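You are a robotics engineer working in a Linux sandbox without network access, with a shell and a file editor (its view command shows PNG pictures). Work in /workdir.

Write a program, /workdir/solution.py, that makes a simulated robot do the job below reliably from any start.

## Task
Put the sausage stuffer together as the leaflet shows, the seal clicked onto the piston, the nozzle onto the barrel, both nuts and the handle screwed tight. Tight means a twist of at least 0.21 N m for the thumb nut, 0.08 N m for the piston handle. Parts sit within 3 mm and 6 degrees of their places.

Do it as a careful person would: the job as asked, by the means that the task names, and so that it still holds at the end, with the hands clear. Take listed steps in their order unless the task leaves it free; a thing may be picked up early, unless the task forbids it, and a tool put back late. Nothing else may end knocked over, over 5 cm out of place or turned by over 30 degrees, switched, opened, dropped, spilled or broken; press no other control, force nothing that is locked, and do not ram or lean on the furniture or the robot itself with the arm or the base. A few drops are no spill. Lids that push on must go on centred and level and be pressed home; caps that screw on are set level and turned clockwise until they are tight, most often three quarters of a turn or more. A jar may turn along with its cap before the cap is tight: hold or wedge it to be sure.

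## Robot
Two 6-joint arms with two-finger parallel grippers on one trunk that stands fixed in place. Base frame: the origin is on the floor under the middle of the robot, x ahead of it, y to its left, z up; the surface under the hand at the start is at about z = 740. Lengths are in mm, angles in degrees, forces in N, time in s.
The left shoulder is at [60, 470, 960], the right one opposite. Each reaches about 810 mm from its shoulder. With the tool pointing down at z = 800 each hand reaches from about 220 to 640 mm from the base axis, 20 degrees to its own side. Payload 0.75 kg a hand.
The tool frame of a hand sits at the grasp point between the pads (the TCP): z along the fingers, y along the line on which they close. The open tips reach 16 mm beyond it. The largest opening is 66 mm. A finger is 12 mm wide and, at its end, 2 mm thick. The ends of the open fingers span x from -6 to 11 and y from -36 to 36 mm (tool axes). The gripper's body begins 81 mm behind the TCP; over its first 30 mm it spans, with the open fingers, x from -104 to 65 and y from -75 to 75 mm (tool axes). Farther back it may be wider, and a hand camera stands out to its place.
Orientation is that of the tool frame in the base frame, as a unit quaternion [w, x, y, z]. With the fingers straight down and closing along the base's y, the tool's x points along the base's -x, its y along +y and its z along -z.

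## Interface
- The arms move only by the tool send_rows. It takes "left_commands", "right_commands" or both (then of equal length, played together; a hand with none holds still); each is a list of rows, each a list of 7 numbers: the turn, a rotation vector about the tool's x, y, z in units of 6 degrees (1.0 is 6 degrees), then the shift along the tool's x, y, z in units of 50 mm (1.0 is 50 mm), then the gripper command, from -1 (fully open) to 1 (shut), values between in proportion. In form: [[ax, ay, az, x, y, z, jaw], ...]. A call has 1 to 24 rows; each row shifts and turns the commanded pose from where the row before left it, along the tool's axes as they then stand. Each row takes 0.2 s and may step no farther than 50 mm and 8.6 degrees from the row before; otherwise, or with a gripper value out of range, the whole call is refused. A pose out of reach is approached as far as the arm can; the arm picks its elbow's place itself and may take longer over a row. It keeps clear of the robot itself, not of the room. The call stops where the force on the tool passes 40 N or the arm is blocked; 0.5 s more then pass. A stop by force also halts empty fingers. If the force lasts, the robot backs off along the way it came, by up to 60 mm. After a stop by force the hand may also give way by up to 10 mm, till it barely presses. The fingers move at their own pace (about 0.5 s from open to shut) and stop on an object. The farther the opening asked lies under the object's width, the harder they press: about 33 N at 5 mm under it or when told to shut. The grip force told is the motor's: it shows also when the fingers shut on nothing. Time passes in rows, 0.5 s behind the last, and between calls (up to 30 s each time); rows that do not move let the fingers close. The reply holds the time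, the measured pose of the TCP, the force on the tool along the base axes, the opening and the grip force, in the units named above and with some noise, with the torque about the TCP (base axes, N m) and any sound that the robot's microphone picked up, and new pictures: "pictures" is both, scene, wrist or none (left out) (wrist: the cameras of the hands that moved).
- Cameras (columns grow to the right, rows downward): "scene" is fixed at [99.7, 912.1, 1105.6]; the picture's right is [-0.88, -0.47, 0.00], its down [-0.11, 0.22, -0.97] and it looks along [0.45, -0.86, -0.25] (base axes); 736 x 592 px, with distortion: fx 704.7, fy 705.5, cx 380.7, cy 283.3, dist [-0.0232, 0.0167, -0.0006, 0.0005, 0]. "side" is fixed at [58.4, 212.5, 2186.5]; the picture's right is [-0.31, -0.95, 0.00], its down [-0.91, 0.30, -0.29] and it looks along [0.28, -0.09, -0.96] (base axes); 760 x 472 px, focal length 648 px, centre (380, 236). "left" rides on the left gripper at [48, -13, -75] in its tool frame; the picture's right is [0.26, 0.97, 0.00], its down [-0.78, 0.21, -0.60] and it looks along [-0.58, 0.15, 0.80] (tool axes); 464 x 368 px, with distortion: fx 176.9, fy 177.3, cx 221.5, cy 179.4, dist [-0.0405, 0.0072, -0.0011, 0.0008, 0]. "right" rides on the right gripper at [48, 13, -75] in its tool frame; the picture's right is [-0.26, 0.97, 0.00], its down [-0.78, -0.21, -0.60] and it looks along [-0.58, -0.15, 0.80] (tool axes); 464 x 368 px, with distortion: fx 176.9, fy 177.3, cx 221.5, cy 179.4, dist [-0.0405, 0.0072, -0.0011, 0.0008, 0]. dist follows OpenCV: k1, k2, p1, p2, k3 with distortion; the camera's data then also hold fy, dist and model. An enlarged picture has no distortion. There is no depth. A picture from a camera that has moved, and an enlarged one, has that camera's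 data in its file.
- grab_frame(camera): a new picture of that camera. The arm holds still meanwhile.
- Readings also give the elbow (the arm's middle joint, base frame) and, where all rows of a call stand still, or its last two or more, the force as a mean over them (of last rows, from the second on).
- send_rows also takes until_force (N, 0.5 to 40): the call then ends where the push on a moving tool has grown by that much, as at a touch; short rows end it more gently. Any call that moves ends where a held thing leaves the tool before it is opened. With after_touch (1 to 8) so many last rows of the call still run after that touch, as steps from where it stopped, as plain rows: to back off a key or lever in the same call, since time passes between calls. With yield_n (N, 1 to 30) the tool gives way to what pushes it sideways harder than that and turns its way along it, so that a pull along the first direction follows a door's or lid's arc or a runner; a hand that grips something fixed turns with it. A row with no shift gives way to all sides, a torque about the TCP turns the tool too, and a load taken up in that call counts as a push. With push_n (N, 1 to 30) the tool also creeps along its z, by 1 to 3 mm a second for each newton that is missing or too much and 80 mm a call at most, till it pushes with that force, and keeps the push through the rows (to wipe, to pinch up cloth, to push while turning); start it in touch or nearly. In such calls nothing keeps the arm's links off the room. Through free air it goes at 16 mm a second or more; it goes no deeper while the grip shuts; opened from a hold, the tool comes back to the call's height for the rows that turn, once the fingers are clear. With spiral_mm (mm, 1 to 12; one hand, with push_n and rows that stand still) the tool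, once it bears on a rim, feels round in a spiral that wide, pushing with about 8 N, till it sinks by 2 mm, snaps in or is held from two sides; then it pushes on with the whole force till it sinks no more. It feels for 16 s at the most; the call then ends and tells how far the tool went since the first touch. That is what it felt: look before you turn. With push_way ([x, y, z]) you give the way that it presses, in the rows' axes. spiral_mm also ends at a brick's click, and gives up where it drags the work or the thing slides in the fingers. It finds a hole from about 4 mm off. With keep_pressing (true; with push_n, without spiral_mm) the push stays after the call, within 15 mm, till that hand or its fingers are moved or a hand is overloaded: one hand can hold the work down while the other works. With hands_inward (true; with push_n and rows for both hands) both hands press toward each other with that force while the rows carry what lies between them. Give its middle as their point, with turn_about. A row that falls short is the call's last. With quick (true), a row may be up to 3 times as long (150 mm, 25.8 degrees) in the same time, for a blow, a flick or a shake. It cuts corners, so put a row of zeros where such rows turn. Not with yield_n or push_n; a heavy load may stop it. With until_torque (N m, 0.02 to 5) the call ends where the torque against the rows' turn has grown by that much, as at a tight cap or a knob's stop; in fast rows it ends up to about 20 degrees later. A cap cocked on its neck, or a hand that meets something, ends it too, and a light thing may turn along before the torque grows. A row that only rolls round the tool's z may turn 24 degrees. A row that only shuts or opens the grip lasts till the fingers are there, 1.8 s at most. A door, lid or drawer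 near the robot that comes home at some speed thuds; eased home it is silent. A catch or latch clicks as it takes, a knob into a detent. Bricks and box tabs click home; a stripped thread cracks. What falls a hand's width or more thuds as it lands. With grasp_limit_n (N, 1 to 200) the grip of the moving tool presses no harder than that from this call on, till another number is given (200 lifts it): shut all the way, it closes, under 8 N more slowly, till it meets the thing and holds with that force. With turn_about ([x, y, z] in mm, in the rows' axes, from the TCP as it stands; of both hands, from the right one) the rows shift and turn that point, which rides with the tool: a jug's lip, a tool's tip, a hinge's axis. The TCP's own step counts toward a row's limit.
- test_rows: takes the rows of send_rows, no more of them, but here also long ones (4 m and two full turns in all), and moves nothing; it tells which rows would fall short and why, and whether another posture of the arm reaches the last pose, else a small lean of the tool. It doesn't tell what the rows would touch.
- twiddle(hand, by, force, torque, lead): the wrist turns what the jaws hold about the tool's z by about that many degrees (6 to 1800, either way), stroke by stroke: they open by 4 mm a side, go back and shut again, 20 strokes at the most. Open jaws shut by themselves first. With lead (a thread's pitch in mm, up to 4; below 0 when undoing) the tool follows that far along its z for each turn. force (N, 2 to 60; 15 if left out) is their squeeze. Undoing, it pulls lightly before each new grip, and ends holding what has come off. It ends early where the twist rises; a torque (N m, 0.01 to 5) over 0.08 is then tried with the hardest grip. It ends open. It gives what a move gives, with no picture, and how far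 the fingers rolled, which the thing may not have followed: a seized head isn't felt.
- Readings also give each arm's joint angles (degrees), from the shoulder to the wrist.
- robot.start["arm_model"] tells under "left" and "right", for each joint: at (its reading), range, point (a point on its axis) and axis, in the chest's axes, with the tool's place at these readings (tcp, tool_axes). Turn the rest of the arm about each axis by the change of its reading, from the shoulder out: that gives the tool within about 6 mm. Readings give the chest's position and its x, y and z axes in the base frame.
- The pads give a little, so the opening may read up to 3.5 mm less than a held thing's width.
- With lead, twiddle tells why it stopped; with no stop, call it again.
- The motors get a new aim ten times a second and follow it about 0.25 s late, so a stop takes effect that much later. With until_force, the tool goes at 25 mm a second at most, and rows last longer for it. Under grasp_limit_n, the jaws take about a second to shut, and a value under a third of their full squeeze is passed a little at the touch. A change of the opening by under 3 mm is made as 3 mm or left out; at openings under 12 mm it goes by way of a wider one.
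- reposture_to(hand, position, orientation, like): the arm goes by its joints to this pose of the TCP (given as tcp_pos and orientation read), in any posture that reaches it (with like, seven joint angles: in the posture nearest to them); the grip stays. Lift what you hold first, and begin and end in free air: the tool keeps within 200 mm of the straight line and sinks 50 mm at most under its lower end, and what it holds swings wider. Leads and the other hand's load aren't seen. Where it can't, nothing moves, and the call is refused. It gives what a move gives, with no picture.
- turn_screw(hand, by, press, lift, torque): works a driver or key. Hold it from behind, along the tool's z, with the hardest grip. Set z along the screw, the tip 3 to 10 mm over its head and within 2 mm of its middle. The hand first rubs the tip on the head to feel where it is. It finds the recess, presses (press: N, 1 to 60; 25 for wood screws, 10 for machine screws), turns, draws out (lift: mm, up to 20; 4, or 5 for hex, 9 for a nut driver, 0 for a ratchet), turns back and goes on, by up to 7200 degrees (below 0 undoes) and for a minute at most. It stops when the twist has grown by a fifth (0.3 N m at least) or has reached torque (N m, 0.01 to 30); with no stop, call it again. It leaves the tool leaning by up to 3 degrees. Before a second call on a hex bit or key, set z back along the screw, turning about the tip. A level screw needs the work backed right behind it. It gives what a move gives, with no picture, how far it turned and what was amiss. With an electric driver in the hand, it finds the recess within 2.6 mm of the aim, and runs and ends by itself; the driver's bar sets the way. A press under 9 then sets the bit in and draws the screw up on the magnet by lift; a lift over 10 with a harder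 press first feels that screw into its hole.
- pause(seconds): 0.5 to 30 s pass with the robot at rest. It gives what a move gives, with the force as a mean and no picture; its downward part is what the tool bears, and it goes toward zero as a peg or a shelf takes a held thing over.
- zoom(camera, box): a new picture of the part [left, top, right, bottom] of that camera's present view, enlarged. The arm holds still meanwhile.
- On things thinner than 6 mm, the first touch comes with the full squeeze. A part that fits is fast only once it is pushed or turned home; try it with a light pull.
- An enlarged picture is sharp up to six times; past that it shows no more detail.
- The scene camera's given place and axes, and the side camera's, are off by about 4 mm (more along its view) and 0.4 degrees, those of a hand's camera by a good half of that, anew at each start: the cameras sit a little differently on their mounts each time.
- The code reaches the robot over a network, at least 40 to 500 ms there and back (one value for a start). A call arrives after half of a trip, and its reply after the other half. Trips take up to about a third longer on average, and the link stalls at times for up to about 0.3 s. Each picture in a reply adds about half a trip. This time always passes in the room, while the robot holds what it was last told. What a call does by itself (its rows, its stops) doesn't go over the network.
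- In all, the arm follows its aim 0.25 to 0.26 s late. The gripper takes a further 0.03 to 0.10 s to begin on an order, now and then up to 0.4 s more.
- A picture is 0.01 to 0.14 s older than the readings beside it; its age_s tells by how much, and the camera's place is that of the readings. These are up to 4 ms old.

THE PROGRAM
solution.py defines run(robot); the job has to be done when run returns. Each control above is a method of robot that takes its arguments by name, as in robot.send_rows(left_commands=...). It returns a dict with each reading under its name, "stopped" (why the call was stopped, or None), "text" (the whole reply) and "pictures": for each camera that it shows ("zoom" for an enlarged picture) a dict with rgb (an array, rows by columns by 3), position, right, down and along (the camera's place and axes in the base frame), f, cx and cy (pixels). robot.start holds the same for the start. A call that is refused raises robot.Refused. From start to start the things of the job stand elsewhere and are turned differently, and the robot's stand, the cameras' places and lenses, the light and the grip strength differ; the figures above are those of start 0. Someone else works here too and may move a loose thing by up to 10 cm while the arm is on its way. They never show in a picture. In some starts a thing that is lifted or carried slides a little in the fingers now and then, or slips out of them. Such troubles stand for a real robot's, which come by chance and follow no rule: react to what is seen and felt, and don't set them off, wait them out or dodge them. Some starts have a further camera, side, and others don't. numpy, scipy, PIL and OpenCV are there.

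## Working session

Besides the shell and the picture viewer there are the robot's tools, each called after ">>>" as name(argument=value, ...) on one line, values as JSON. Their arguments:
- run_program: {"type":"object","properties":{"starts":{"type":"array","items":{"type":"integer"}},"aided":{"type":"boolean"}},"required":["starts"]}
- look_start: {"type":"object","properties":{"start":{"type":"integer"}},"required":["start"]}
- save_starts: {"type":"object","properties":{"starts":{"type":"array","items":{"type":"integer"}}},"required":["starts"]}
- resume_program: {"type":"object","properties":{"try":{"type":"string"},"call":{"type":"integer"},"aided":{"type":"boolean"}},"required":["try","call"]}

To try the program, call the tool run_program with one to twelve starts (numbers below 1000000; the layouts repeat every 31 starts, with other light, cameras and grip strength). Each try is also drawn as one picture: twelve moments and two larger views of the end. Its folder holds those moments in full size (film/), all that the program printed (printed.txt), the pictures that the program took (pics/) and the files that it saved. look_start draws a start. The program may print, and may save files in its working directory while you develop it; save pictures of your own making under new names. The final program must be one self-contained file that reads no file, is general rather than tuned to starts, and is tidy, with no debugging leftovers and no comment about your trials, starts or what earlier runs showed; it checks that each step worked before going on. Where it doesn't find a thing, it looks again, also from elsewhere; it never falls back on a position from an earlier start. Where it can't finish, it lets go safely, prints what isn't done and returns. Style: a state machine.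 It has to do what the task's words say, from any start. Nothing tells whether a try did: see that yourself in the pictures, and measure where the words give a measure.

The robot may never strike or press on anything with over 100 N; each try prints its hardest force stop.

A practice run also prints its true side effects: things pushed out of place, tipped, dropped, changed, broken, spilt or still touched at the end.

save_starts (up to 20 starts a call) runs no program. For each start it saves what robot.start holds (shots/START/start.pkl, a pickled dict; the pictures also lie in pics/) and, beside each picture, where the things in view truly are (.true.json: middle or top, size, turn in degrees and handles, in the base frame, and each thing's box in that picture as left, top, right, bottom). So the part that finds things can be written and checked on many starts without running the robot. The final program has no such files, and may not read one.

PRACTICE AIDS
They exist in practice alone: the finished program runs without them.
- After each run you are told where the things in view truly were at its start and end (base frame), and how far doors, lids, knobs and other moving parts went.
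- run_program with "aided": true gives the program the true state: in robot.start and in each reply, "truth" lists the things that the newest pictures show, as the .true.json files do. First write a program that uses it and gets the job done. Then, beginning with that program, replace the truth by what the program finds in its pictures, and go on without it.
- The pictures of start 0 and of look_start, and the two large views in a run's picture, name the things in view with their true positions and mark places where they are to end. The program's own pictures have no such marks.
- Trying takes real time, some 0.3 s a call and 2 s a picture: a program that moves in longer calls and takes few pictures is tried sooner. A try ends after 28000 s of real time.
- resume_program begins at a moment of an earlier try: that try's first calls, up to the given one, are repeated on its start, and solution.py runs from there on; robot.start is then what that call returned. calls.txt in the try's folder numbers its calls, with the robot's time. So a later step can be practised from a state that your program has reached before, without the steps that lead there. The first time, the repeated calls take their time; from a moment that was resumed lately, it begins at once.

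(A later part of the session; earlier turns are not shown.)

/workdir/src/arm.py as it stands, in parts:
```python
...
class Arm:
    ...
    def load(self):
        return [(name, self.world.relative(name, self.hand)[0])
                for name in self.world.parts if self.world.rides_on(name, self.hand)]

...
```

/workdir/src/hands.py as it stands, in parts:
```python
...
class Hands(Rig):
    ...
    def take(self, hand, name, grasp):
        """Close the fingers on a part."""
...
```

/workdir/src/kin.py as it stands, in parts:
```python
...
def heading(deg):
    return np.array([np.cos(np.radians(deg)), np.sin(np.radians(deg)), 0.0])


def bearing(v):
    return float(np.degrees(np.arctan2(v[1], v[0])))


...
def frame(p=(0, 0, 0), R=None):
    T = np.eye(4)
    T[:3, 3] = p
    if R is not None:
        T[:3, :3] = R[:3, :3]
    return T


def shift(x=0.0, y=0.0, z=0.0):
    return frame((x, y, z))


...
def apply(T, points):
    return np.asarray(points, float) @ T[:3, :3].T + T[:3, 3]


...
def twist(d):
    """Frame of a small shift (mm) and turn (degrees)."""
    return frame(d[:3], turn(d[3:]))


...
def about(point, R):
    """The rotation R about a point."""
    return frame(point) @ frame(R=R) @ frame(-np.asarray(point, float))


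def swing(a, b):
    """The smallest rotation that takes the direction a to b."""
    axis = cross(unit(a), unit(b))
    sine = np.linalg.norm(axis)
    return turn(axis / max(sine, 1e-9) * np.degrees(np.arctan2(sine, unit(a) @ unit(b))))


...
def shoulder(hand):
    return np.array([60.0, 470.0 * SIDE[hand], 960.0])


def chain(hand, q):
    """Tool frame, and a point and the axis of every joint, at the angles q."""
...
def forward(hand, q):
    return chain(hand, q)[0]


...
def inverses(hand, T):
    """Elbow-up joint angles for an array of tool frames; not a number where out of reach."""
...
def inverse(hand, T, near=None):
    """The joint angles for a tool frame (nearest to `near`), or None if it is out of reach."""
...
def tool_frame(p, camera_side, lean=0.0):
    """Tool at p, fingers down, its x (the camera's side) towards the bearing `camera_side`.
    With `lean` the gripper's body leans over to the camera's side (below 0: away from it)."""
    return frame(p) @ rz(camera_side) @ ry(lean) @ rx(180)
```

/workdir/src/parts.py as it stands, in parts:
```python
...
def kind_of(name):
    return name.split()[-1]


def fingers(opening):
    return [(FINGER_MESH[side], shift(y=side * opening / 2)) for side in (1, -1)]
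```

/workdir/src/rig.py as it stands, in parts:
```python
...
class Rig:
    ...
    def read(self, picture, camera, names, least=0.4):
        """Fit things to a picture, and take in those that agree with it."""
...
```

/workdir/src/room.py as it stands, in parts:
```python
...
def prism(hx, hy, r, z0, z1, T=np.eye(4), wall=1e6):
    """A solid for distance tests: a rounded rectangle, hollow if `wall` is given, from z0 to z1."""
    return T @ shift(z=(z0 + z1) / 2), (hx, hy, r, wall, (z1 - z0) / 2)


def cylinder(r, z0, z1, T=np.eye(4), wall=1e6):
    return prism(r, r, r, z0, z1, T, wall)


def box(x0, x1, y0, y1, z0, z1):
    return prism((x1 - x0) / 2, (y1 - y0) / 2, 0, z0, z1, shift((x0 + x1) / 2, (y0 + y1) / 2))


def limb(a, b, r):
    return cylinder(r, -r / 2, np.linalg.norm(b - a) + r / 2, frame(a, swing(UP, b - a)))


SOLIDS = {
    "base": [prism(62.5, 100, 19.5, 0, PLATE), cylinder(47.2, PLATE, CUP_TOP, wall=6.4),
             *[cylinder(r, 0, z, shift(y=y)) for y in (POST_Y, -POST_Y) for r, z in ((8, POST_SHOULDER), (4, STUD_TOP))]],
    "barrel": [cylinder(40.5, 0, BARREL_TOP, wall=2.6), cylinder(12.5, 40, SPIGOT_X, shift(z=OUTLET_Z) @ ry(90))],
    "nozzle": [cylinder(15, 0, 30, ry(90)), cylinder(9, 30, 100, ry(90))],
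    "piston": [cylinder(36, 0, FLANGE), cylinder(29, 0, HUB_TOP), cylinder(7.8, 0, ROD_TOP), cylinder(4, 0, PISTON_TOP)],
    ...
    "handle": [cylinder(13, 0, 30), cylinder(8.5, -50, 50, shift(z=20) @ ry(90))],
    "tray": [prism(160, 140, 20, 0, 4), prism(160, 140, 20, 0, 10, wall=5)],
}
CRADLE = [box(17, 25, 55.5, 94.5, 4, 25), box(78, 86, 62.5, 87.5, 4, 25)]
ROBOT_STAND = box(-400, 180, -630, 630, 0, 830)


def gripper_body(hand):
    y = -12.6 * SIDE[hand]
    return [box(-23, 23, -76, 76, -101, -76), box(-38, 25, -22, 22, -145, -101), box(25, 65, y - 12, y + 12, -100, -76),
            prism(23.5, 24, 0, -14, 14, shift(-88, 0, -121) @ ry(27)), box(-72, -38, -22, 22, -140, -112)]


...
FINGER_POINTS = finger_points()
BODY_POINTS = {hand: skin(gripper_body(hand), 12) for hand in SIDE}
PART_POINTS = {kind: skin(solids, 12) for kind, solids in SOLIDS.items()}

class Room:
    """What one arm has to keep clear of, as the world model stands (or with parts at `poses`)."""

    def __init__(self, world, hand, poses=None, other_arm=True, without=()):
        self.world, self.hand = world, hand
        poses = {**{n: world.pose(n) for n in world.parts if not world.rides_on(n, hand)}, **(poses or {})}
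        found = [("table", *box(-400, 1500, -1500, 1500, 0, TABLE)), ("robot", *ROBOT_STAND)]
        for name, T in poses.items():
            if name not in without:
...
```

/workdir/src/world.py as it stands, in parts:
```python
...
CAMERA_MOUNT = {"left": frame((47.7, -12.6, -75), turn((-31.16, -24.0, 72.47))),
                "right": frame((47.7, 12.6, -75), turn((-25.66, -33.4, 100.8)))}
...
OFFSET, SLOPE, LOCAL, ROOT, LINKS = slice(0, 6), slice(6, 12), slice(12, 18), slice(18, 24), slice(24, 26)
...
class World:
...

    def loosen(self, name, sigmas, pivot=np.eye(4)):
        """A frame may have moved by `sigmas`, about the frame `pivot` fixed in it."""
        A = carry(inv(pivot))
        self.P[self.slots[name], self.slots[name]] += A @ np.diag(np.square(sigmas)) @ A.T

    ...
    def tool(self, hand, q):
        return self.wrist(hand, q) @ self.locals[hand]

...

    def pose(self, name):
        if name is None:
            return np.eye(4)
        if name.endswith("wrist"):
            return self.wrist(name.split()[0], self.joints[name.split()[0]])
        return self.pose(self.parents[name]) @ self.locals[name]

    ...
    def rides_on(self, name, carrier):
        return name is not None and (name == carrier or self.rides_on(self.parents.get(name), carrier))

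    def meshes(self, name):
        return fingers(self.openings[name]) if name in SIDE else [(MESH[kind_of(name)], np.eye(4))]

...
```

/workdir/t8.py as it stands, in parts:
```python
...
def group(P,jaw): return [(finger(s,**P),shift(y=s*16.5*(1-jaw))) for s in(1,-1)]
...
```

```bash
cd /workdir && for r in 026_start55 027_start55 030_start55 031_start55; do echo "== $r"; cat runs/$r/solution.py | tail -n +3; done; tail -40 runs/031_start55/log.txt | cut -c1-220
```

```text
== 026_start55
def run(robot):
    job=load(robot,'/workdir/runs/025_start55/state_bridge.pkl'); W=job.world
    name='right nut'
    y=min((75,-75),key=lambda y:apply(W.pose('base'),(0,y,0))[1])
    hand,a,grasp,seat=fetch(job,name,'base',[shift(0,y,164)@rz(r) for r in range(0,360,20)],UP,8,['base','bridge'])
    save(job,'nutheld')
    tool,d=bring(job,hand,name,'base',seat,UP,8,(.3,.3,.6,1,1,99),30)
    inhand(job,hand,name,grasp)
    save(job,'nuthover')
    for z in (8,6,4):
        a.push(tool(z),step=6); rel(job,name,'base','push %d'%z)
    save(job,'nuton')
    for k in range(3):
        r=job.call('twiddle',hand=hand,by=720,force=15,torque=0.3,lead=1.25); say(r['text'][:900]); status(job,hand,'twiddled'); a.aim=read_pose(r,hand); 
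        W.put(name,shift(0,y,167),(.5,.5,3,2,2,20),'base')
        job.look(hand,[name],ball(apply(W.pose('base'),(0,y,172)),30)); job.look('scene',[name],ball(apply(W.pose('base'),(0,y,172)),30)); rel(job,name,'base')
== 027_start55
def run(robot):
    job=load(robot,'/workdir/runs/026_start55/state_nutheld.pkl'); W=job.world; STATE['calls']=178
    for a in job.arms.values(): a.note(robot.start)
    a=job.arms['right']; a.aim=read_pose(robot.start,'right'); say(robot.start['text'][:300])
    W.put('right nut',frame((482,-77,740))@rz(114),(5,5,.3,.3,.3,15))
    name='right nut'
    y=min((75,-75),key=lambda y:apply(W.pose('base'),(0,y,0))[1])
    hand,a,grasp,seat=fetch(job,name,'base',[shift(0,y,164)@rz(r) for r in range(0,360,20)],UP,8,['base','bridge'])
    save(job,'nutheld')
    tool,d=bring(job,hand,name,'base',seat,UP,8,(.3,.3,.6,1,1,99),30)
    inhand(job,hand,name,grasp)
    save(job,'nuthover')
    for z in (8,6,4):
        a.push(tool(z),step=6); rel(job,name,'base','push %d'%z)
    save(job,'nuton')
    for k in range(3):
        r=job.call('twiddle',hand=hand,by=720,force=15,torque=0.3,lead=1.25); say(r['text'][:900]); status(job,hand,'twiddled'); a.aim=read_pose(r,hand); 
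        W.put(name,shift(0,y,167),(.5,.5,3,2,2,20),'base')
        job.look(hand,[name],ball(apply(W.pose('base'),(0,y,172)),30)); job.look('scene',[name],ball(apply(W.pose('base'),(0,y,172)),30)); rel(job,name,'base')
== 030_start55
def run(robot):
    job=load(robot,'/workdir/runs/028_start55/state_nuton.pkl'); W=job.world
    hand='right'; a=job.arms['right']; name='right nut'; y=75
    s=-SIDE[hand]; near=ball(apply(W.pose('base'),(0,y,172)),30)
    def st(tag): say(tag,'q5 %.1f'%a.q[5],'lag %.2f'%a.lag[5],'pos',np.round(apply(inv(W.pose('base')),a.pose[:3,3]),1),'F',a.force,'M',a.torque,'grip',job.reply['right_gripper_force'],a.opening,'t',job.reply['clock'])
    def centre(z):
        p=apply(W.pose('base'),(0,y,z+22)); goal=frame(p,swing(a.pose[:3,2],-UP)@a.pose[:3,:3]); a.settle(goal,1.2)
    st('start')
    a.jaws(0,grasp_limit_n=15); st('grip'); z=171.7
    for k in range(12):
        q5=a.q[5]; done=a.roll(150-s*a.q[5],until_torque=.15); st('fwd %s'%done); z-=abs(a.q[5]-q5)/360*1.25
        if not done: break
        a.jaws(44); a.roll(-300); centre(z)
        if k%3==0:
            W.put(name,shift(0,y,z),(.5,.5,1,1,1,20),'base'); job.look(hand,[name],near); rel(job,name,'base','z %.1f'%z)
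        a.jaws(0); st('grip')
    save(job,'seated')
    a.jaws(44); a.roll(-60-s*a.q[5]); centre(z); W.put(name,shift(0,y,164),(.5,.5,1.5,1,1,20),'base'); job.look(hand,[name],near); job.look('scene',[name],near); rel(job,name,'base')
    a.jaws(0,grasp_limit_n=200); a.jaws(0); st('hard')
    for k in range(12):
        a.roll(2); st('step')
    for k in range(6):
        a.roll(-2); st('back')
== 031_start55
def run(robot):
    t0=time.time()
    job=load(robot,'/workdir/runs/030_start55/state_seated.pkl'); W=job.world
    hand='right'; a=job.arms['right']; name='right nut'; y=75
    s=-SIDE[hand]; near=ball(apply(W.pose('base'),(0,y,172)),30)
    def st(tag): say(tag,'q5 %.1f'%a.q[5],'lag %.2f'%a.lag[5],'pos',np.round(apply(inv(W.pose('base')),a.pose[:3,3]),1),'F',a.force,'M %.2f'%a.torque[2],'grip',job.reply['right_gripper_force'],a.opening,'t',job.reply['clock'],'real',os.popen('date +%T').read().strip())
    def centre(p,tol=1.2):
        goal=frame(p,swing(a.pose[:3,2],-UP)@a.pose[:3,:3]); a.settle(goal,tol)
    def see(z):
        W.put(name,shift(0,y,z),(.5,.5,1,1,1,20),'base'); job.look(hand,[name],near); job.look('scene',[name],near); rel(job,name,'base')
    st('start'); a.jaws(44); a.roll(120); centre(apply(W.pose('base'),(0,y,186))); see(164)
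    a.jaws(0,grasp_limit_n=200); a.jaws(0); st('hard')
    for k in range(10):
        a.roll(2 if k<2 else 6); st('step')
    a.roll(-1); a.jaws(44); see(164); a.glide(shift(z=45)@a.pose)
    save(job,'nut1')
    name='handle'
    hand,a,grasp,seat=fetch(job,name,'piston',[shift(0,0,ROD_TOP)@rz(r) for r in range(0,360,20)],UP,9,['piston'])
    save(job,'handleheld')
    tool,d=bring(job,hand,name,'piston',seat,UP,9,(.3,.3,.6,1,1,99),45)
    inhand(job,hand,name,grasp)
    for z in (8,6,5):
        a.push(tool(z),step=6); rel(job,name,'piston','push %d'%z)
    save(job,'handleon')
    near=ball(apply(W.pose('piston'),(0,0,185)),55); z=184
    a.jaws(0,grasp_limit_n=15); st('grip')
    for k in range(4):
        q5=a.q[5]; done=a.roll(max(90-s*a.q[5],30),until_torque=.15); st('fwd %s'%done); z-=abs(a.q[5]-q5)/360*1.25
        job.let_go(hand,name,'piston',46); p=apply(W.pose('piston'),(0,0,z+25)); centre(p+26*UP,4); a.roll(-180); st('above')
        W.loosen(name,(.5,.5,1,1,1,3)); W.loosen('piston',(.5,.5,.1,.2,.2,20)); job.look(hand,[name],near); job.look('scene',[name,'piston'],near); rel(job,name,'base','z %.1f'%(z+23)); rel(job,'piston','base')
        centre(p); a.jaws(0); W.attach(name,hand); st('grip')
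    save(job,'handle4')
start q5 -144.7 lag 0.00 pos [ -2.   78.4 186. ] F [0.8 0.7 0.2] M -0.30 grip 14.2 27.5 t 415.2 real 15:07:00
  pic 58 right f=483: right nut 0.74 n198 s3.2 [2.5 0.7 0.2 0.  0.1 3.8]
  pic 59 scene f=3840: right nut 0.84 n134 s1.7 [ 2.3  0.9  0.3  0.  -0.1 -0. ]
 right nut in base (1.2 75.0 163.2 | yaw 3.8 tilt 0.2) sd [0.3 0.2 0.3 0.3 0.3 0.4] F  call 253
hard q5 -26.3 lag 1.19 pos [  0.5  74.4 186.2] F [-2.84 -3.05  0.1 ] M -0.07 grip 32.7 27.5 t 428.2 real 15:07:16
step q5 -24.6 lag 1.46 pos [  0.4  74.6 186.1] F [-3.5 -3.4 -0.5] M 0.00 grip 32.3 27.2 t 429.4 real 15:07:19
step q5 -23.0 lag 1.89 pos [  0.2  74.5 186.1] F [-0.9 -1.9  3.9] M 0.21 grip 32.1 26.9 t 430.4 real 15:07:22
step q5 -17.5 lag 2.43 pos [ -0.1  74.5 186.2] F [-2.7 -4.1  0.4] M 0.49 grip 32.0 26.9 t 431.3 real 15:07:24
step q5 -11.6 lag 2.47 pos [ -0.2  74.6 186.2] F [-2.4 -3.6 -0.4] M 0.56 grip 32.1 26.9 t 432.3 real 15:07:26
step q5 -6.0 lag 2.85 pos [ -0.1  75.  186.1] F [-1.5 -4.  -0.3] M 0.68 grip 32.1 26.9 t 433.3 real 15:07:28
step q5 -0.4 lag 3.32 pos [ -0.3  75.2 186.1] F [ 0.9 -1.8  2.3] M 0.82 grip 32.3 27.2 t 434.2 real 15:07:30
step q5 5.8 lag 3.11 pos [ -1.   75.4 186.2] F [-0.2 -2.4  0. ] M 0.87 grip 32.1 28.2 t 435.2 real 15:07:32
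step q5 11.5 lag 3.36 pos [ -0.8  75.7 186. ] F [ 1.2 -0.9  2.8] M 1.02 grip 32.2 28.5 t 436.1 real 15:07:35
step q5 17.0 lag 3.86 pos [ -0.9  75.9 186.1] F [ 0.3 -4.5  1.3] M 1.18 grip 32.1 28.5 t 437.1 real 15:07:37
step q5 24.0 lag 2.92 pos [ -1.4  76.2 186. ] F [1.4 0.1 4.6] M 0.70 grip 31.9 29.4 t 438.1 real 15:07:39
  pic 60 right f=460: right nut 0.83 n169 s2.8 [ 1.4  0.9  0.2  0.1 -0.  29.8]
  pic 61 scene f=3840: right nut 0.45 n128 s2.2 [ 3.1 -0.3  0.6  0.   0.1  0. ]
 right nut in base (1.1 75.0 163.1 | yaw 29.8 tilt 0.2) sd [0.4 0.2 0.3 0.3 0.3 0.4] F  call 269
SAVED nut1 at call 270
```

```bash
cd /workdir && python - <<'EOF'
import re
s=open('src/room.py').read()
s=s.replace('''    "tray": [prism(160, 140, 20, 0, 4), prism(160, 140, 20, 0, 10, wall=5)],
}
CRADLE = [box(17, 25, 55.5, 94.5, 4, 25), box(78, 86, 62.5, 87.5, 4, 25)]
ROBOT_STAND = box(-400, 180, -630, 630, 0, 830)
''','''    "tray": [prism(160, 140, 20, 0, 10, wall=5)],
}
CRADLE = [box(17, 25, 55.5, 94.5, 4, 25), box(78, 86, 62.5, 87.5, 4, 25)]
ROBOT = [box(-400, 180, -630, 630, 0, 830), *[cylinder(80, -130, 40, frame(shoulder(hand))) for hand in SIDE]]
TRAYS = ("left tray", "right tray")
BERTH = {"arm": 15, "robot": 6, "clutter": 5}
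''')
a=s.index('class Room:')
s=s[:a]+'''def floor_height(world, points):
    """The height of what a loose part would rest on at each point."""
    height = np.full(len(points), TABLE)
    for name, half, rise in [(tray, (157, 137), TRAY_FLOOR - TABLE) for tray in TRAYS] + [("base", (62, 100), PLATE)]:
        if name in world.parts:
            height[(abs(apply(inv(world.pose(name)), points)[:, :2]) < half).all(1)] = TABLE + rise
    return height


def work_area(world):
    """Least and greatest x and y of the part of the table that the trays show to be there."""
    corners = np.concatenate([apply(world.pose(tray), PART_POINTS["tray"])[:, :2] for tray in TRAYS])
    return corners.min(0), corners.max(0)


class Room:
    """What one arm has to keep clear of, as the world model stands."""

    def __init__(self, world, hand, other_arm=True):
        self.world, self.hand = world, hand
        found = [("table", *box(-400, 1500, -1500, 1500, 0, TABLE))] + [("robot", *solid) for solid in ROBOT]
        for name in world.parts:
            T = world.pose(name)
            found += [(name, T @ local, size) for local, size in SOLIDS[kind_of(name)]]
            if name in TRAYS:
                found.append(("table", *prism(160, 140, 20, 0, TRAY_FLOOR - TABLE, T)))
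            if name == "left tray":
                found += [("cradle", T @ local, size) for local, size in CRADLE]
        if all(tray in world.parts for tray in TRAYS):
            back = max(world.pose(tray)[0, 3] for tray in TRAYS) + 170
            found.append(("clutter", *prism(300, 1500, 0, -100, 300, shift(back, 0, TABLE) @ ry(15) @ shift(300))))
        if other_arm:
            other = OTHER[hand]
            T, points = world.pose(other), chain(other, world.joints[other])[1]
            half = world.openings[other] / 2
            solids = gripper_body(other) + [box(-28, 28, -half - 28, half + 28, -76, -25),
                                            box(-18, 16, -half - 20, half + 20, -25, 16)]
            found += [("arm", T @ local, size) for local, size in solids]
            found += [("arm", *limb(a, b, 45)) for a, b in zip(points[1:4], [*points[2:4], apply(T, (0, 0, -150))])]
        self.names = np.array([name for name, _, _ in found])
        self.back = np.array([inv(T)[:3] for _, T, _ in found], np.float32)
        self.sizes = np.array([size for _, _, size in found], np.float32)
        self.berth = np.array([BERTH.get(name, 0) for name in self.names], np.float32)

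    def distances(self, points, which=slice(None)):
        X = self.back[which] @ np.r_[points.T, [np.ones(len(points))]].astype(np.float32)
        hx, hy, r, wall, hz = self.sizes[which].T[:, :, None]
        a, b = abs(X[:, 0]) - hx + r, abs(X[:, 1]) - hy + r
        flat = np.hypot(np.maximum(a, 0), np.maximum(b, 0)) + np.minimum(np.maximum(a, b), 0) - r
        flat, up = np.maximum(flat, -flat - wall), abs(X[:, 2]) - hz
        inside = np.minimum(np.maximum(flat, up), 0)
        return np.hypot(np.maximum(flat, 0), np.maximum(up, 0)) + inside - self.berth[which, None]

    def nearest(self, points, ignore=(), within=40):
        """The least distance from the points to any solid."""
        middle = (points.min(0) + points.max(0)) / 2
        near = self.distances(middle[None])[:, 0] < np.linalg.norm(points - middle, axis=1).max() + within
        for name in ignore:
            near &= self.names != name
        return min(float(self.distances(points, near).min()), within) if near.any() else within

    def clearance(self, q, opening, load=(), mating=(), T=None, enough=-np.inf):
        """Room to spare for the arm at q; no more is tested once it is under `enough`. `load` lists the
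        carried parts with their poses in the hand. They may touch the things `mating`."""
        T = self.world.tool(self.hand, q) if T is None else T
        carried, finger = [name for name, _ in load], FINGER_POINTS + [0, opening / 2, 0]
        least = self.nearest(apply(T, np.r_[finger, finger * [1, -1, 1]]), carried)
        if least > enough:
            least = min(least, self.nearest(apply(T, BODY_POINTS[self.hand]), carried) - 2)
        for name, local in load:
            if least > enough:
                least = min(least, self.nearest(apply(T @ local, PART_POINTS[kind_of(name)]), [*carried, *mating]))
        if least > enough:
            joints = chain(self.hand, q)[1]
            arm = np.r_[np.linspace(joints[2], joints[3], 9), np.linspace(joints[3], apply(T, (0, 0, -150)), 3)]
            least = min(least, self.nearest(arm, carried, 80) - 40)
        return least
'''
open('src/room.py','w').write(s)

s=open('src/world.py').read()
s=s.replace('''    def loosen(self,''','''    def forget(self, name):
        """A part, and all that is on it, is no longer known to be anywhere."""
        self.parts = [part for part in self.parts if not self.rides_on(part, name)]

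    def loosen(self,''')
s=s.replace('''    def pose(self, name):
        if name is None:''','''    def postures(self, hand, T):
        """About the joint readings for each of many poses of the fingers."""
        e, root = self.errors[hand], frame(shoulder(hand))
        return inverses(hand, root @ inv(twist(e[ROOT])) @ inv(root) @ T) - e[OFFSET]

    def pose(self, name):
        if name is None:''')
s=s.replace('''    def meshes(self, name):''','''    def group(self, name, carrier=None):
        """The parts that move with a frame, with their poses in it (or in `carrier`)."""
        back = inv(self.pose(carrier or name))
        return [(part, back @ self.pose(part)) for part in self.parts if self.rides_on(part, name)]

    def meshes(self, name):''')
open('src/world.py','w').write(s)
EOF
python - <<'EOF'
import pickle,numpy as np
L=pickle.load(open('/workdir/layouts.pkl','rb'))
for n in ('thumb nut','piston handle','stuffer barrel','stuffer piston'):
    print(L[0][n][0])
s=pickle.load(open('/workdir/shots/0/start.pkl','rb'))
print(s['text'][:1500])
for k in range(0,31,3):
    s=pickle.load(open(f'/workdir/shots/{k}/start.pkl','rb')); p=s['pictures']['scene']; print(k,np.round(p['position']),np.round(p['along'],2),round(p['f']),s['left_tcp_pos'],s['right_tcp_pos'],s['chest position'],list(s['pictures']))
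EOF
```

```text
{'name': 'thumb nut', 'centre': [444.0, 362.0, 754.0], 'size': [32.0, 28.0, 20.0], 'yaw': -37.0, 'tilt': 0, 'foot_top_z': [744.0, 764.0]}
{'name': 'piston handle', 'centre': [302.0, -153.0, 755.0], 'size': [100.0, 26.0, 30.0], 'yaw': 72.0, 'tilt': 0, 'foot_top_z': [740.0, 770.0], 'box': [-23, -20, 71, 39]}
{'name': 'stuffer barrel', 'centre': [538.0, 398.0, 799.0], 'size': [81.0, 110.0, 114.0], 'yaw': -94.0, 'tilt': 90, 'foot_top_z': [744.0, 854.0], 'box': [278, 195, 327, 239]}
{'name': 'stuffer piston', 'centre': [511.0, -388.0, 836.0], 'size': [72.0, 72.0, 184.0], 'yaw': -87.0, 'tilt': 0, 'foot_top_z': [744.0, 928.0]}
clock: 0.0
left_tcp_pos: [323.5, 143.0, 1009.7]
left_orientation: [-0.006, 0.001, 1.0, 0.008]
left_contact_force: [0.1, 0.0, 0.5]
left_ft_torque: [-0.02, -0.01, 0.0]
left_opening: 66.0
left_gripper_force: 0.1
left_joint angles: [51.2, 13.0, 0.0, 82.6, 0.0, 85.6, 51.0]
left_elbow: [139.1, 372.0, 1239.1]
right_tcp_pos: [327.6, -131.4, 1003.7]
right_orientation: [-0.006, -0.003, 1.0, -0.009]
right_contact_force: [-0.9, 0.0, -0.3]
right_ft_torque: [-0.01, -0.02, 0.0]
right_opening: 66.0
right_gripper_force: 0.1
right_joint angles: [51.7, 15.5, 0.0, 80.3, 0.0, 85.5, 51.4]
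right_elbow: [145.1, -362.0, 1233.0]
chest position: [-0.1, -0.1, 960.1]
chest axes: [[1.0, 0.0, 0.0], [0.0, 1.0, 0.0], [0.0, 0.0, 1.0]]
0 [ 100.  912. 1106.] [ 0.45 -0.86 -0.25] 705 [323.5, 143.0, 1009.7] [327.6, -131.4, 1003.7] [-0.1, -0.1, 960.1] ['scene', 'right', 'left', 'side']
3 [ 154.  761. 1212.] [ 0.36 -0.85 -0.39] 617 [286.8, -24.0, 996.7] [302.9, -326.3, 996.9] [0.0, 0.0, 960.2] ['scene', 'right', 'left', 'side']
6 [  198. -1072.  1104.] [ 0.14  0.95 -0.27] 796 [350.6, 34.2, 963.6] [321.3, -268.0, 1088.6] [-0.0, 0.0, 960.0] ['scene', 'right', 'left', 'side']
9 [  79.  929. 1325.] [ 0.46 -0.77 -0.45] 718 [377.6, 178.2, 995.1] [325.8, -135.8, 1046.1] [0.0, -0.1, 960.0] ['scene', 'right', 'left', 'side']
12 [ 222. 1015. 1205.] [ 0.12 -0.9  -0.41] 563 [353.1, 224.6, 1004.2] [336.7, -104.1, 986.5] [-0.2, -0.1, 960.0] ['scene', 'right', 'left', 'side']
15 [ 115.  896. 1201.] [ 0.43 -0.83 -0.37] 684 [323.0, 145.4, 1058.4] [327.7, -130.4, 1044.3] [0.2, 0.1, 960.0] ['scene', 'right', 'left', 'side']
18 [ -57.  986. 1089.] [ 0.62 -0.75 -0.22] 783 [415.7, 356.5, 1034.7] [346.9, -55.6, 964.1] [0.0, -0.1, 960.2] ['scene', 'right', 'left', 'side']
21 [  21. -990. 1087.] [ 0.37  0.89 -0.26] 719 [351.7, 10.1, 962.8] [404.6, -405.5, 1004.0] [0.0, -0.1, 959.9] ['scene', 'right', 'left', 'side']
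24 [  28. -874. 1164.] [ 0.35  0.86 -0.38] 762 [319.9, 150.9, 1022.5] [308.2, -174.1, 1085.1] [0.1, 0.1, 960.0] ['scene', 'right', 'left', 'side']
27 [  11. 1124. 1265.] [ 0.29 -0.9  -0.32] 796 [352.0, 1.6, 962.8] [299.4, -331.7, 1077.6] [0.1, 0.0, 959.9] ['scene', 'right', 'left', 'side']
30 [-314. -418. 1321.] [ 0.7   0.52 -0.48] 599 [327.5, 260.0, 1060.5] [341.1, -87.3, 1029.2] [-0.0, -0.2, 960.0] ['scene', 'right', 'left', 'side']
```

```bash
cd /workdir && python - <<'EOF'
s=open('src/room.py').read()
s=s.replace('''    def __init__(self, world, hand, other_arm=True):
        self.world, self.hand = world, hand''','''    def __init__(self, world, hand, other_arm=True, table_weight=1.0):
        self.world, self.hand = world, hand''')
s=s.replace('''        self.berth = np.array([BERTH.get(name, 0) for name in self.names], np.float32)
''','''        self.berth = np.array([BERTH.get(name, 0) for name in self.names], np.float32)
        self.weight = np.where(self.names == "table", table_weight, 1.0)
''')
s=s.replace('''        return min(float(self.distances(points, near).min()), within) if near.any() else within
''','''        return float((self.distances(points, near).min(1) * self.weight[near]).min(initial=within))

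    def gaps(self, points, ignore=()):
        """The distance from each point to the nearest solid."""
        return self.distances(points, ~np.isin(self.names, ignore)).min(0, initial=1000)
''')
open('src/room.py','w').write(s)
EOF
cat > src/route.py <<'EOF'
from room import *

# ------------------------------------------------------ postures and routes

WORKING_LOW = np.array([-75, -75, 27, -120, 16, -158])
WORKING_HIGH = np.array([125, 66, 160, 120, 118, 158])


def strain(q):
    """A cost that grows as postures near the limits within which the arm works well, and is endless beyond."""
    _, _, elbow, roll, pitch, spin = np.moveaxis(q, -1, 0)
    over = np.array([(50 - elbow) / 12, (elbow - 135) / 20, (abs(roll) - 60) / 40, (40 - pitch) / 14,
                     (pitch - 100) / 10, (abs(spin) - 70) / 60])
    return np.where(((q > WORKING_LOW) & (q < WORKING_HIGH)).all(-1), (np.maximum(over, 0) ** 2).sum(0), np.inf)


def lifted(hand, q, rise):
    """The posture with the tool that much higher, drawn in towards the shoulder as far as needed."""
    T = forward(hand, q)
    inward = heading(bearing(shoulder(hand) - T[:3, 3]))
    for back in range(0, 260, 20):
        high = inverse(hand, frame(rise * UP + back * inward) @ T, q)
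        if high is not None and high[2] > min(q[2], 35) - 1:
            return high if high[4] < JOINT_HIGH[4] - 4 and abs(high - q)[3:].max() < 120 else None
    return None


def between(hand, a, b):
    """Postures from a to b, some 25 mm apart, with the tool's tilt changing evenly."""
    A, B = forward(hand, a), forward(hand, b)
    count = int(max(abs(b - a) / [3, 3, 4, 6, 6, 7])) + 1
    path = []
    for s in np.arange(1, count + 1) / count:
        q = a + s * (b - a)
        T = forward(hand, q)
        up = T[:3, :3] @ ((1 - s) * A[2, :3] + s * B[2, :3])
        level = inverse(hand, about(apply(T, (0, 0, -WRIST_TO_TCP)), swing(up, UP)) @ T, q)
        path.append((q, level))
    steps = np.diff([a] + [q if level is None else level for q, level in path], axis=0)
    even = abs(steps).max() < 14 and all(level is not None and 12 < level[4] < 122 and abs(level).max() < 170
                                         for _, level in path)
    return [level if even else q for q, level in path]


def route(room, start, goal, opening, load=()):
    """A joint path that keeps clear of everything, or None."""
    hand, known = room.hand, {}

    def clearance(q):
        key = tuple(q.round(2))
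        if key not in known:
            known[key] = room.clearance(q, opening, load)
        return known[key]

    def free(path, margin):
        for q in sorted(path, key=lambda q: hash(q[1])):
            T = forward(hand, q)
            if clearance(q) < min(margin, *[spare - 2.5 + 0.15 * gap(T, end)[0] for end, spare in ends]):
                return False
        return True

    ends = [(forward(hand, q), clearance(q)) for q in (start, goal)]
    for margin, patience in ((28, 25), (12, 90)):
        firsts, lasts = [(0, start)], [(0, goal)]
        for rise in (40, 90, 150, 220, 300):
            for found, q in ((firsts, start), (lasts, goal)):
                high = lifted(hand, q, rise)
                if high is not None and free(between(hand, q, high), margin):
                    found.append((rise, high))
        options = [(up + down, [a, b]) for up, a in firsts for down, b in lasts]
        for share in (0.5, 0.0, 1.0):
            for fold in (100, 135):
                via = start + share * (goal - start)
                via[1:5] = 65 - fold, fold, 0, 100
                options += [(cost + 600, [a, via, b]) for cost, (a, b) in options[:len(firsts) * len(lasts)]]
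        for _, vias in sorted(options, key=lambda option: option[0])[:patience]:
            stops = [start, *vias, goal]
            legs = [between(hand, a, b) for a, b in zip(stops, stops[1:]) if a is not b]
            if all(free(leg, margin) for leg in legs):
                return [q for leg in legs for q in leg]
    return None


def viewpoints(hand, target, ranges, slants):
    """Tool frames from which the hand's camera sees a point; `slants` pairs its elevation with the tool's lean."""
    home, found = bearing(shoulder(hand) - target), []
    for distance in ranges:
        for side in home + np.arange(-100, 101, 25):
            for height, lean in slants:
                T = tool_frame((0, 0, 0), side - 10 * SIDE[hand], lean)
                eye = apply(frame(target) @ rz(side) @ ry(-height), (distance, 0, 0))
                found.append(frame(eye - (T @ CAMERA_MOUNT[hand])[:3, 3]) @ T)
    return np.array(found)[strain(inverses(hand, np.array(found))) < 3]
EOF
cat > src/plan.py <<'EOF'
from route import *

# ------------------------------------------------- grasps, rests and joints

Grasp = namedtuple("Grasp", "pose width opening cost")
Rest = namedtuple("Rest", "pose period")
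Joint = namedtuple("Joint", "target seats out entry precision span mating")
Move = namedtuple("Move", "cost hand grasp way")


def pinch(p, camera_side, lean=0.0, depth=0.0):
    """The tool frame whose pads meet at p, `depth` beyond the TCP."""
    return tool_frame(p, camera_side, lean) @ shift(-1.5 - 0.11 * depth, 0, -depth)


def nip(p, camera_side, lean):
    """The tool frame whose fingertips have their lowest corner at p."""
    return tool_frame(p, camera_side, lean) @ shift(-TIP_X - 8 * np.sign(lean), 0, -TIP_Z)


def post_grasps(y):
    return [Grasp(pinch((0, y, 64), side, lean, 6), 16, 34, 0) for side in range(0, 360, 15) for lean in (55, 68, -50)]


# The grasps, in a part's own frame, in which it can be fitted.
GRASPS = {
    "barrel": [Grasp(rz(around) @ pinch((39.5, 0, BARREL_TOP - 10), side, lean), 3, 26, (lean / 30) ** 2)
               for around in range(0, 360, 15) for side in (90, -90) for lean in range(-45, 46, 15)],
    "nozzle": [Grasp(rx(roll) @ pinch((47, 0, 0), side, sign * lean, depth), 18.5, 40,
                     (roll / 25) ** 2 + ((lean - 20) / 40) ** 2 + (depth - 5) / 5)
               for side, sign in ((0, 1), (180, -1)) for roll in range(-30, 31, 15)
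               for lean in range(-15, 61, 15) for depth in (5, 10)],
    "seal": [Grasp(rz(around) @ nip((32.9, -2 * np.sign(side * lean), 5), side, lean), 7, 24, 0)
             for around in range(0, 360, 20) for side in (90, -90) for lean in (54, -44)],
    "piston": [Grasp(pinch((0, 0, 160), side, lean, 3), 16, 40, (lean / 45) ** 2)
               for side in range(0, 360, 20) for lean in (0, 20, 40, 60, 75, -20, -40)],
    "bridge": [Grasp(nip((0, y, 2.5), side, lean), 34, 56, (lean / 25) ** 2 + (y / 20) ** 2)
               for y in (0, 20, -20) for side in (90, -90) for lean in range(-30, 46, 15)],
    "nut": [Grasp(tool_frame((0, 0, 20), side), 28.5, opening, cost)
            for side in range(30, 360, 60) for opening, cost in ((48, 0), (38, 1.5))],
    "handle": [Grasp(tool_frame((0, 0, 24), side), 26, opening, cost)
               for side in (0, 180) for opening, cost in ((46, 0), (36, 1.5))],
}
# Further grasps, good for moving a part to another place or onto another side.
SPARE_GRASPS = {
    "barrel": [], "nozzle": [], "bridge": [],
    "seal": [Grasp(rz(around) @ nip((32.9, 0, 3), side, lean), 7, 24, 0)
             for around in range(0, 360, 30) for side in (90, -90) for lean in (0, 25)],
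    "piston": [Grasp(pinch((0, 0, z), side, lean, 8), 16, 36, 1)
               for z in (60, 110) for side in range(0, 360, 20) for lean in (40, 60, 80, -40, -60)],
    "nut": [Grasp(pinch((0, 0, z), side, lean, 11), width, 44, cost + (12.5 - z) / 3)
            for first, width, cost in ((30, 28.5, 0), (0, 31.5, 1)) for side in range(first, 360, 60)
            for z in (12.5, 9.5) for lean in range(-180, 180, 15)],
    "handle": [Grasp(pinch((0, 0, 17), side, lean, 6), 26, 44, (lean / 50) ** 2)
               for side in (0, 180) for lean in (20, 40, 55, -20, -40)]
    + [Grasp(shift(x, 0, 20) @ rx(roll) @ pinch((0, 0, 0), side, lean, depth), 17, opening, 1.5 + (depth > 9))
       for x in (28, -28) for roll in range(-180, 180, 15) for side in (0, 180) for lean in (0, 30, -30)
       for depth, opening in ((8, 34), (13, 24))],
}
SEAL_PRESSES = [Grasp(nip((0, 0, 12), side, lean), 64, 64, 0) for side in range(0, 360, 10) for lean in (54, -48)]

# How a part can lie on a level surface, the usual way first, and the turn after which it looks the same.
RESTS = {
    "base": [Rest(np.eye(4), 360)],
    "tray": [Rest(np.eye(4), 180)],
    "barrel": [Rest(np.eye(4), 360), *[Rest(shift(-55, 0, 41.3) @ ry(88.7) @ rz(roll), 360) for roll in (66, -66)],
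               Rest(shift(z=BARREL_TOP) @ rx(180), 360)],
    "nozzle": [Rest(shift(-50, 0, 17.5) @ ry(5.8), 360), Rest(shift(-50, 0, 20), 360)],
    "seal": [Rest(np.eye(4), 1)],
    "piston": [Rest(np.eye(4), 60), Rest(shift(-80, 0, 37.5) @ ry(100), 360)],
    "bridge": [Rest(np.eye(4), 180)],
    "nut": [Rest(np.eye(4), 60), Rest(shift(-12, 0, 14) @ ry(90), 360), Rest(shift(z=19.7) @ rx(180), 60)],
    "handle": [Rest(np.eye(4), 180), Rest(shift(0, 20, 13) @ rx(90), 360), Rest(shift(z=30) @ rx(180), 180)],
}


def turned(seat, step):
    return [seat @ rz(angle) for angle in range(0, 360, step)]


# Where each part belongs: its seats in the target, the way out of them, how far out it first meets
# the target, how well it has to be lined up there, the size of the view for that, and what it may touch.
JOINTS = {
    "barrel": Joint("base", [shift(z=CUP_FLOOR)], UP, 33, (0.4, 0.4, 0.8, 0.4, 0.4, 0.6), 70, ["base"]),
    "nozzle": Joint("barrel", [shift(COLLAR_X, 0, OUTLET_Z) @ rx(roll) for roll in range(-75, 76, 15)],
                    heading(0), 19, (0.6, 0.3, 0.3, 99, 0.6, 0.6), 55, ["base", "barrel"]),
    "seal": Joint("piston", turned(shift(z=17), 20), UP, 170, (1, 1, 1.5, 1.5, 1.5, 99), 55, ["piston"]),
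    "piston": Joint("barrel", turned(shift(z=4), 15), UP, 106, (0.5, 0.5, 1, 0.5, 0.5, 99), 55, ["barrel", "base"]),
    "bridge": Joint("base", turned(shift(z=POST_SHOULDER), 180), UP, 57, (0.5, 0.5, 1, 0.5, 0.5, 0.4), 95,
                    ["base", "piston"]),
    "nut": Joint("base", [seat for y in (POST_Y, -POST_Y) for seat in turned(shift(0, y, NUT_SEAT), 20)],
                 UP, 8, (0.3, 0.3, 0.6, 1, 1, 99), 35, ["base", "bridge"]),
    "handle": Joint("piston", turned(shift(z=ROD_TOP), 20), UP, 9, (0.3, 0.3, 0.6, 1, 1, 99), 50, ["piston"]),
}
NUTS = ("first nut", "second nut")
LOOSE_PARTS = ("barrel", "nozzle", "seal", "piston", "bridge", *NUTS, "handle")
HOVER, BACK_OFF, RELAY_COST = 16.0, 45.0, 6.0
GRIPPER_CORNERS = np.array([(x, y, z) for x, half, z in ((-5, 8, 16), (10, 8, 16), (-23, 76, -76), (23, 76, -76),
                                                         (-100, 24, -100), (65, 20, -76)) for y in (half, -half)])


def is_mounted(world, name):
    return name in world.parts and world.parents[name] == JOINTS[kind_of(name)].target


class Planner:
    """Chooses hands, grasps and places, for the world as it stands or as it might."""

    def __init__(self, world):
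        self.world = world
        self.rooms = {hand: Room(world, hand, other_arm=False, table_weight=4) for hand in SIDE}

    def choose(self, name, ways, grasps, mating=(), at=None, hands=tuple(SIDE), extra=0.0):
        """The easiest move of a part, or None. Each way lists the poses that the part has to take."""
        world, ways, options = self.world, np.array(ways), []
        at = world.pose(name) if at is None else at
        grasps = [g for g in grasps if apply(at @ g.pose, GRIPPER_CORNERS)[:, 2].min() > TABLE]
        G = np.array([g.pose for g in grasps]).reshape(-1, 1, 4, 4)
        for hand in hands:
            taking = strain(world.postures(hand, at @ G @ [np.eye(4), shift(z=-BACK_OFF)])).max(1)
            usable = np.flatnonzero(np.isfinite(taking))
            costs = strain(world.postures(hand, ways @ G[usable, None])).max(2) + extra
            for g, row in zip(usable, costs + taking[usable, None]):
                options += [(row[w] + grasps[g].cost, hand, g, w) for w in np.argsort(row)[:10] if np.isfinite(row[w])]
        spare, best, group = {}, None, world.group(name)

        def clearance(hand, poses, opening, load=(), least=40.0):
            for T, q in zip(poses, world.postures(hand, np.array(poses))):
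                if least > 1:
                    least = min(least, self.rooms[hand].clearance(q, opening, load, [*mating, "table"], T, 1))
            return least

        for cost, hand, g, w in sorted(options)[:1500]:
            if best is not None and cost > best.cost - 0.3:
                break
            grasp, T = grasps[g], at @ grasps[g].pose
            if (hand, g) not in spare:
                spare[hand, g] = self.room_to_take(hand, name, at, grasp)
            load = [(part, inv(grasp.pose) @ local) for part, local in group]
            least = clearance(hand, ways[w] @ grasp.pose, grasp.opening, load, spare[hand, g])
            cost += (max(10 - least, 0) / 4) ** 2
            if least > 1 and (best is None or cost < best.cost):
                best = Move(cost, hand, grasp, ways[w])
        return best

    def room_to_take(self, hand, name, at, grasp):
        """The clearance of the open hand on its way to a grasp, with the part at the pose `at`."""
        here, least = self.world.pose(name), 40.0
        load = [] if np.allclose(at, here) else [(part, np.eye(4)) for part, _ in self.world.group(name)]
        for back in (0, BACK_OFF / 2, BACK_OFF):
            T = at @ grasp.pose @ shift(z=-back)
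            if least > 1:
                least = min(least, self.rooms[hand].clearance(self.world.postures(hand, T), grasp.opening, T=T, enough=1))
        return least
EOF
```

```text
(no output)
```

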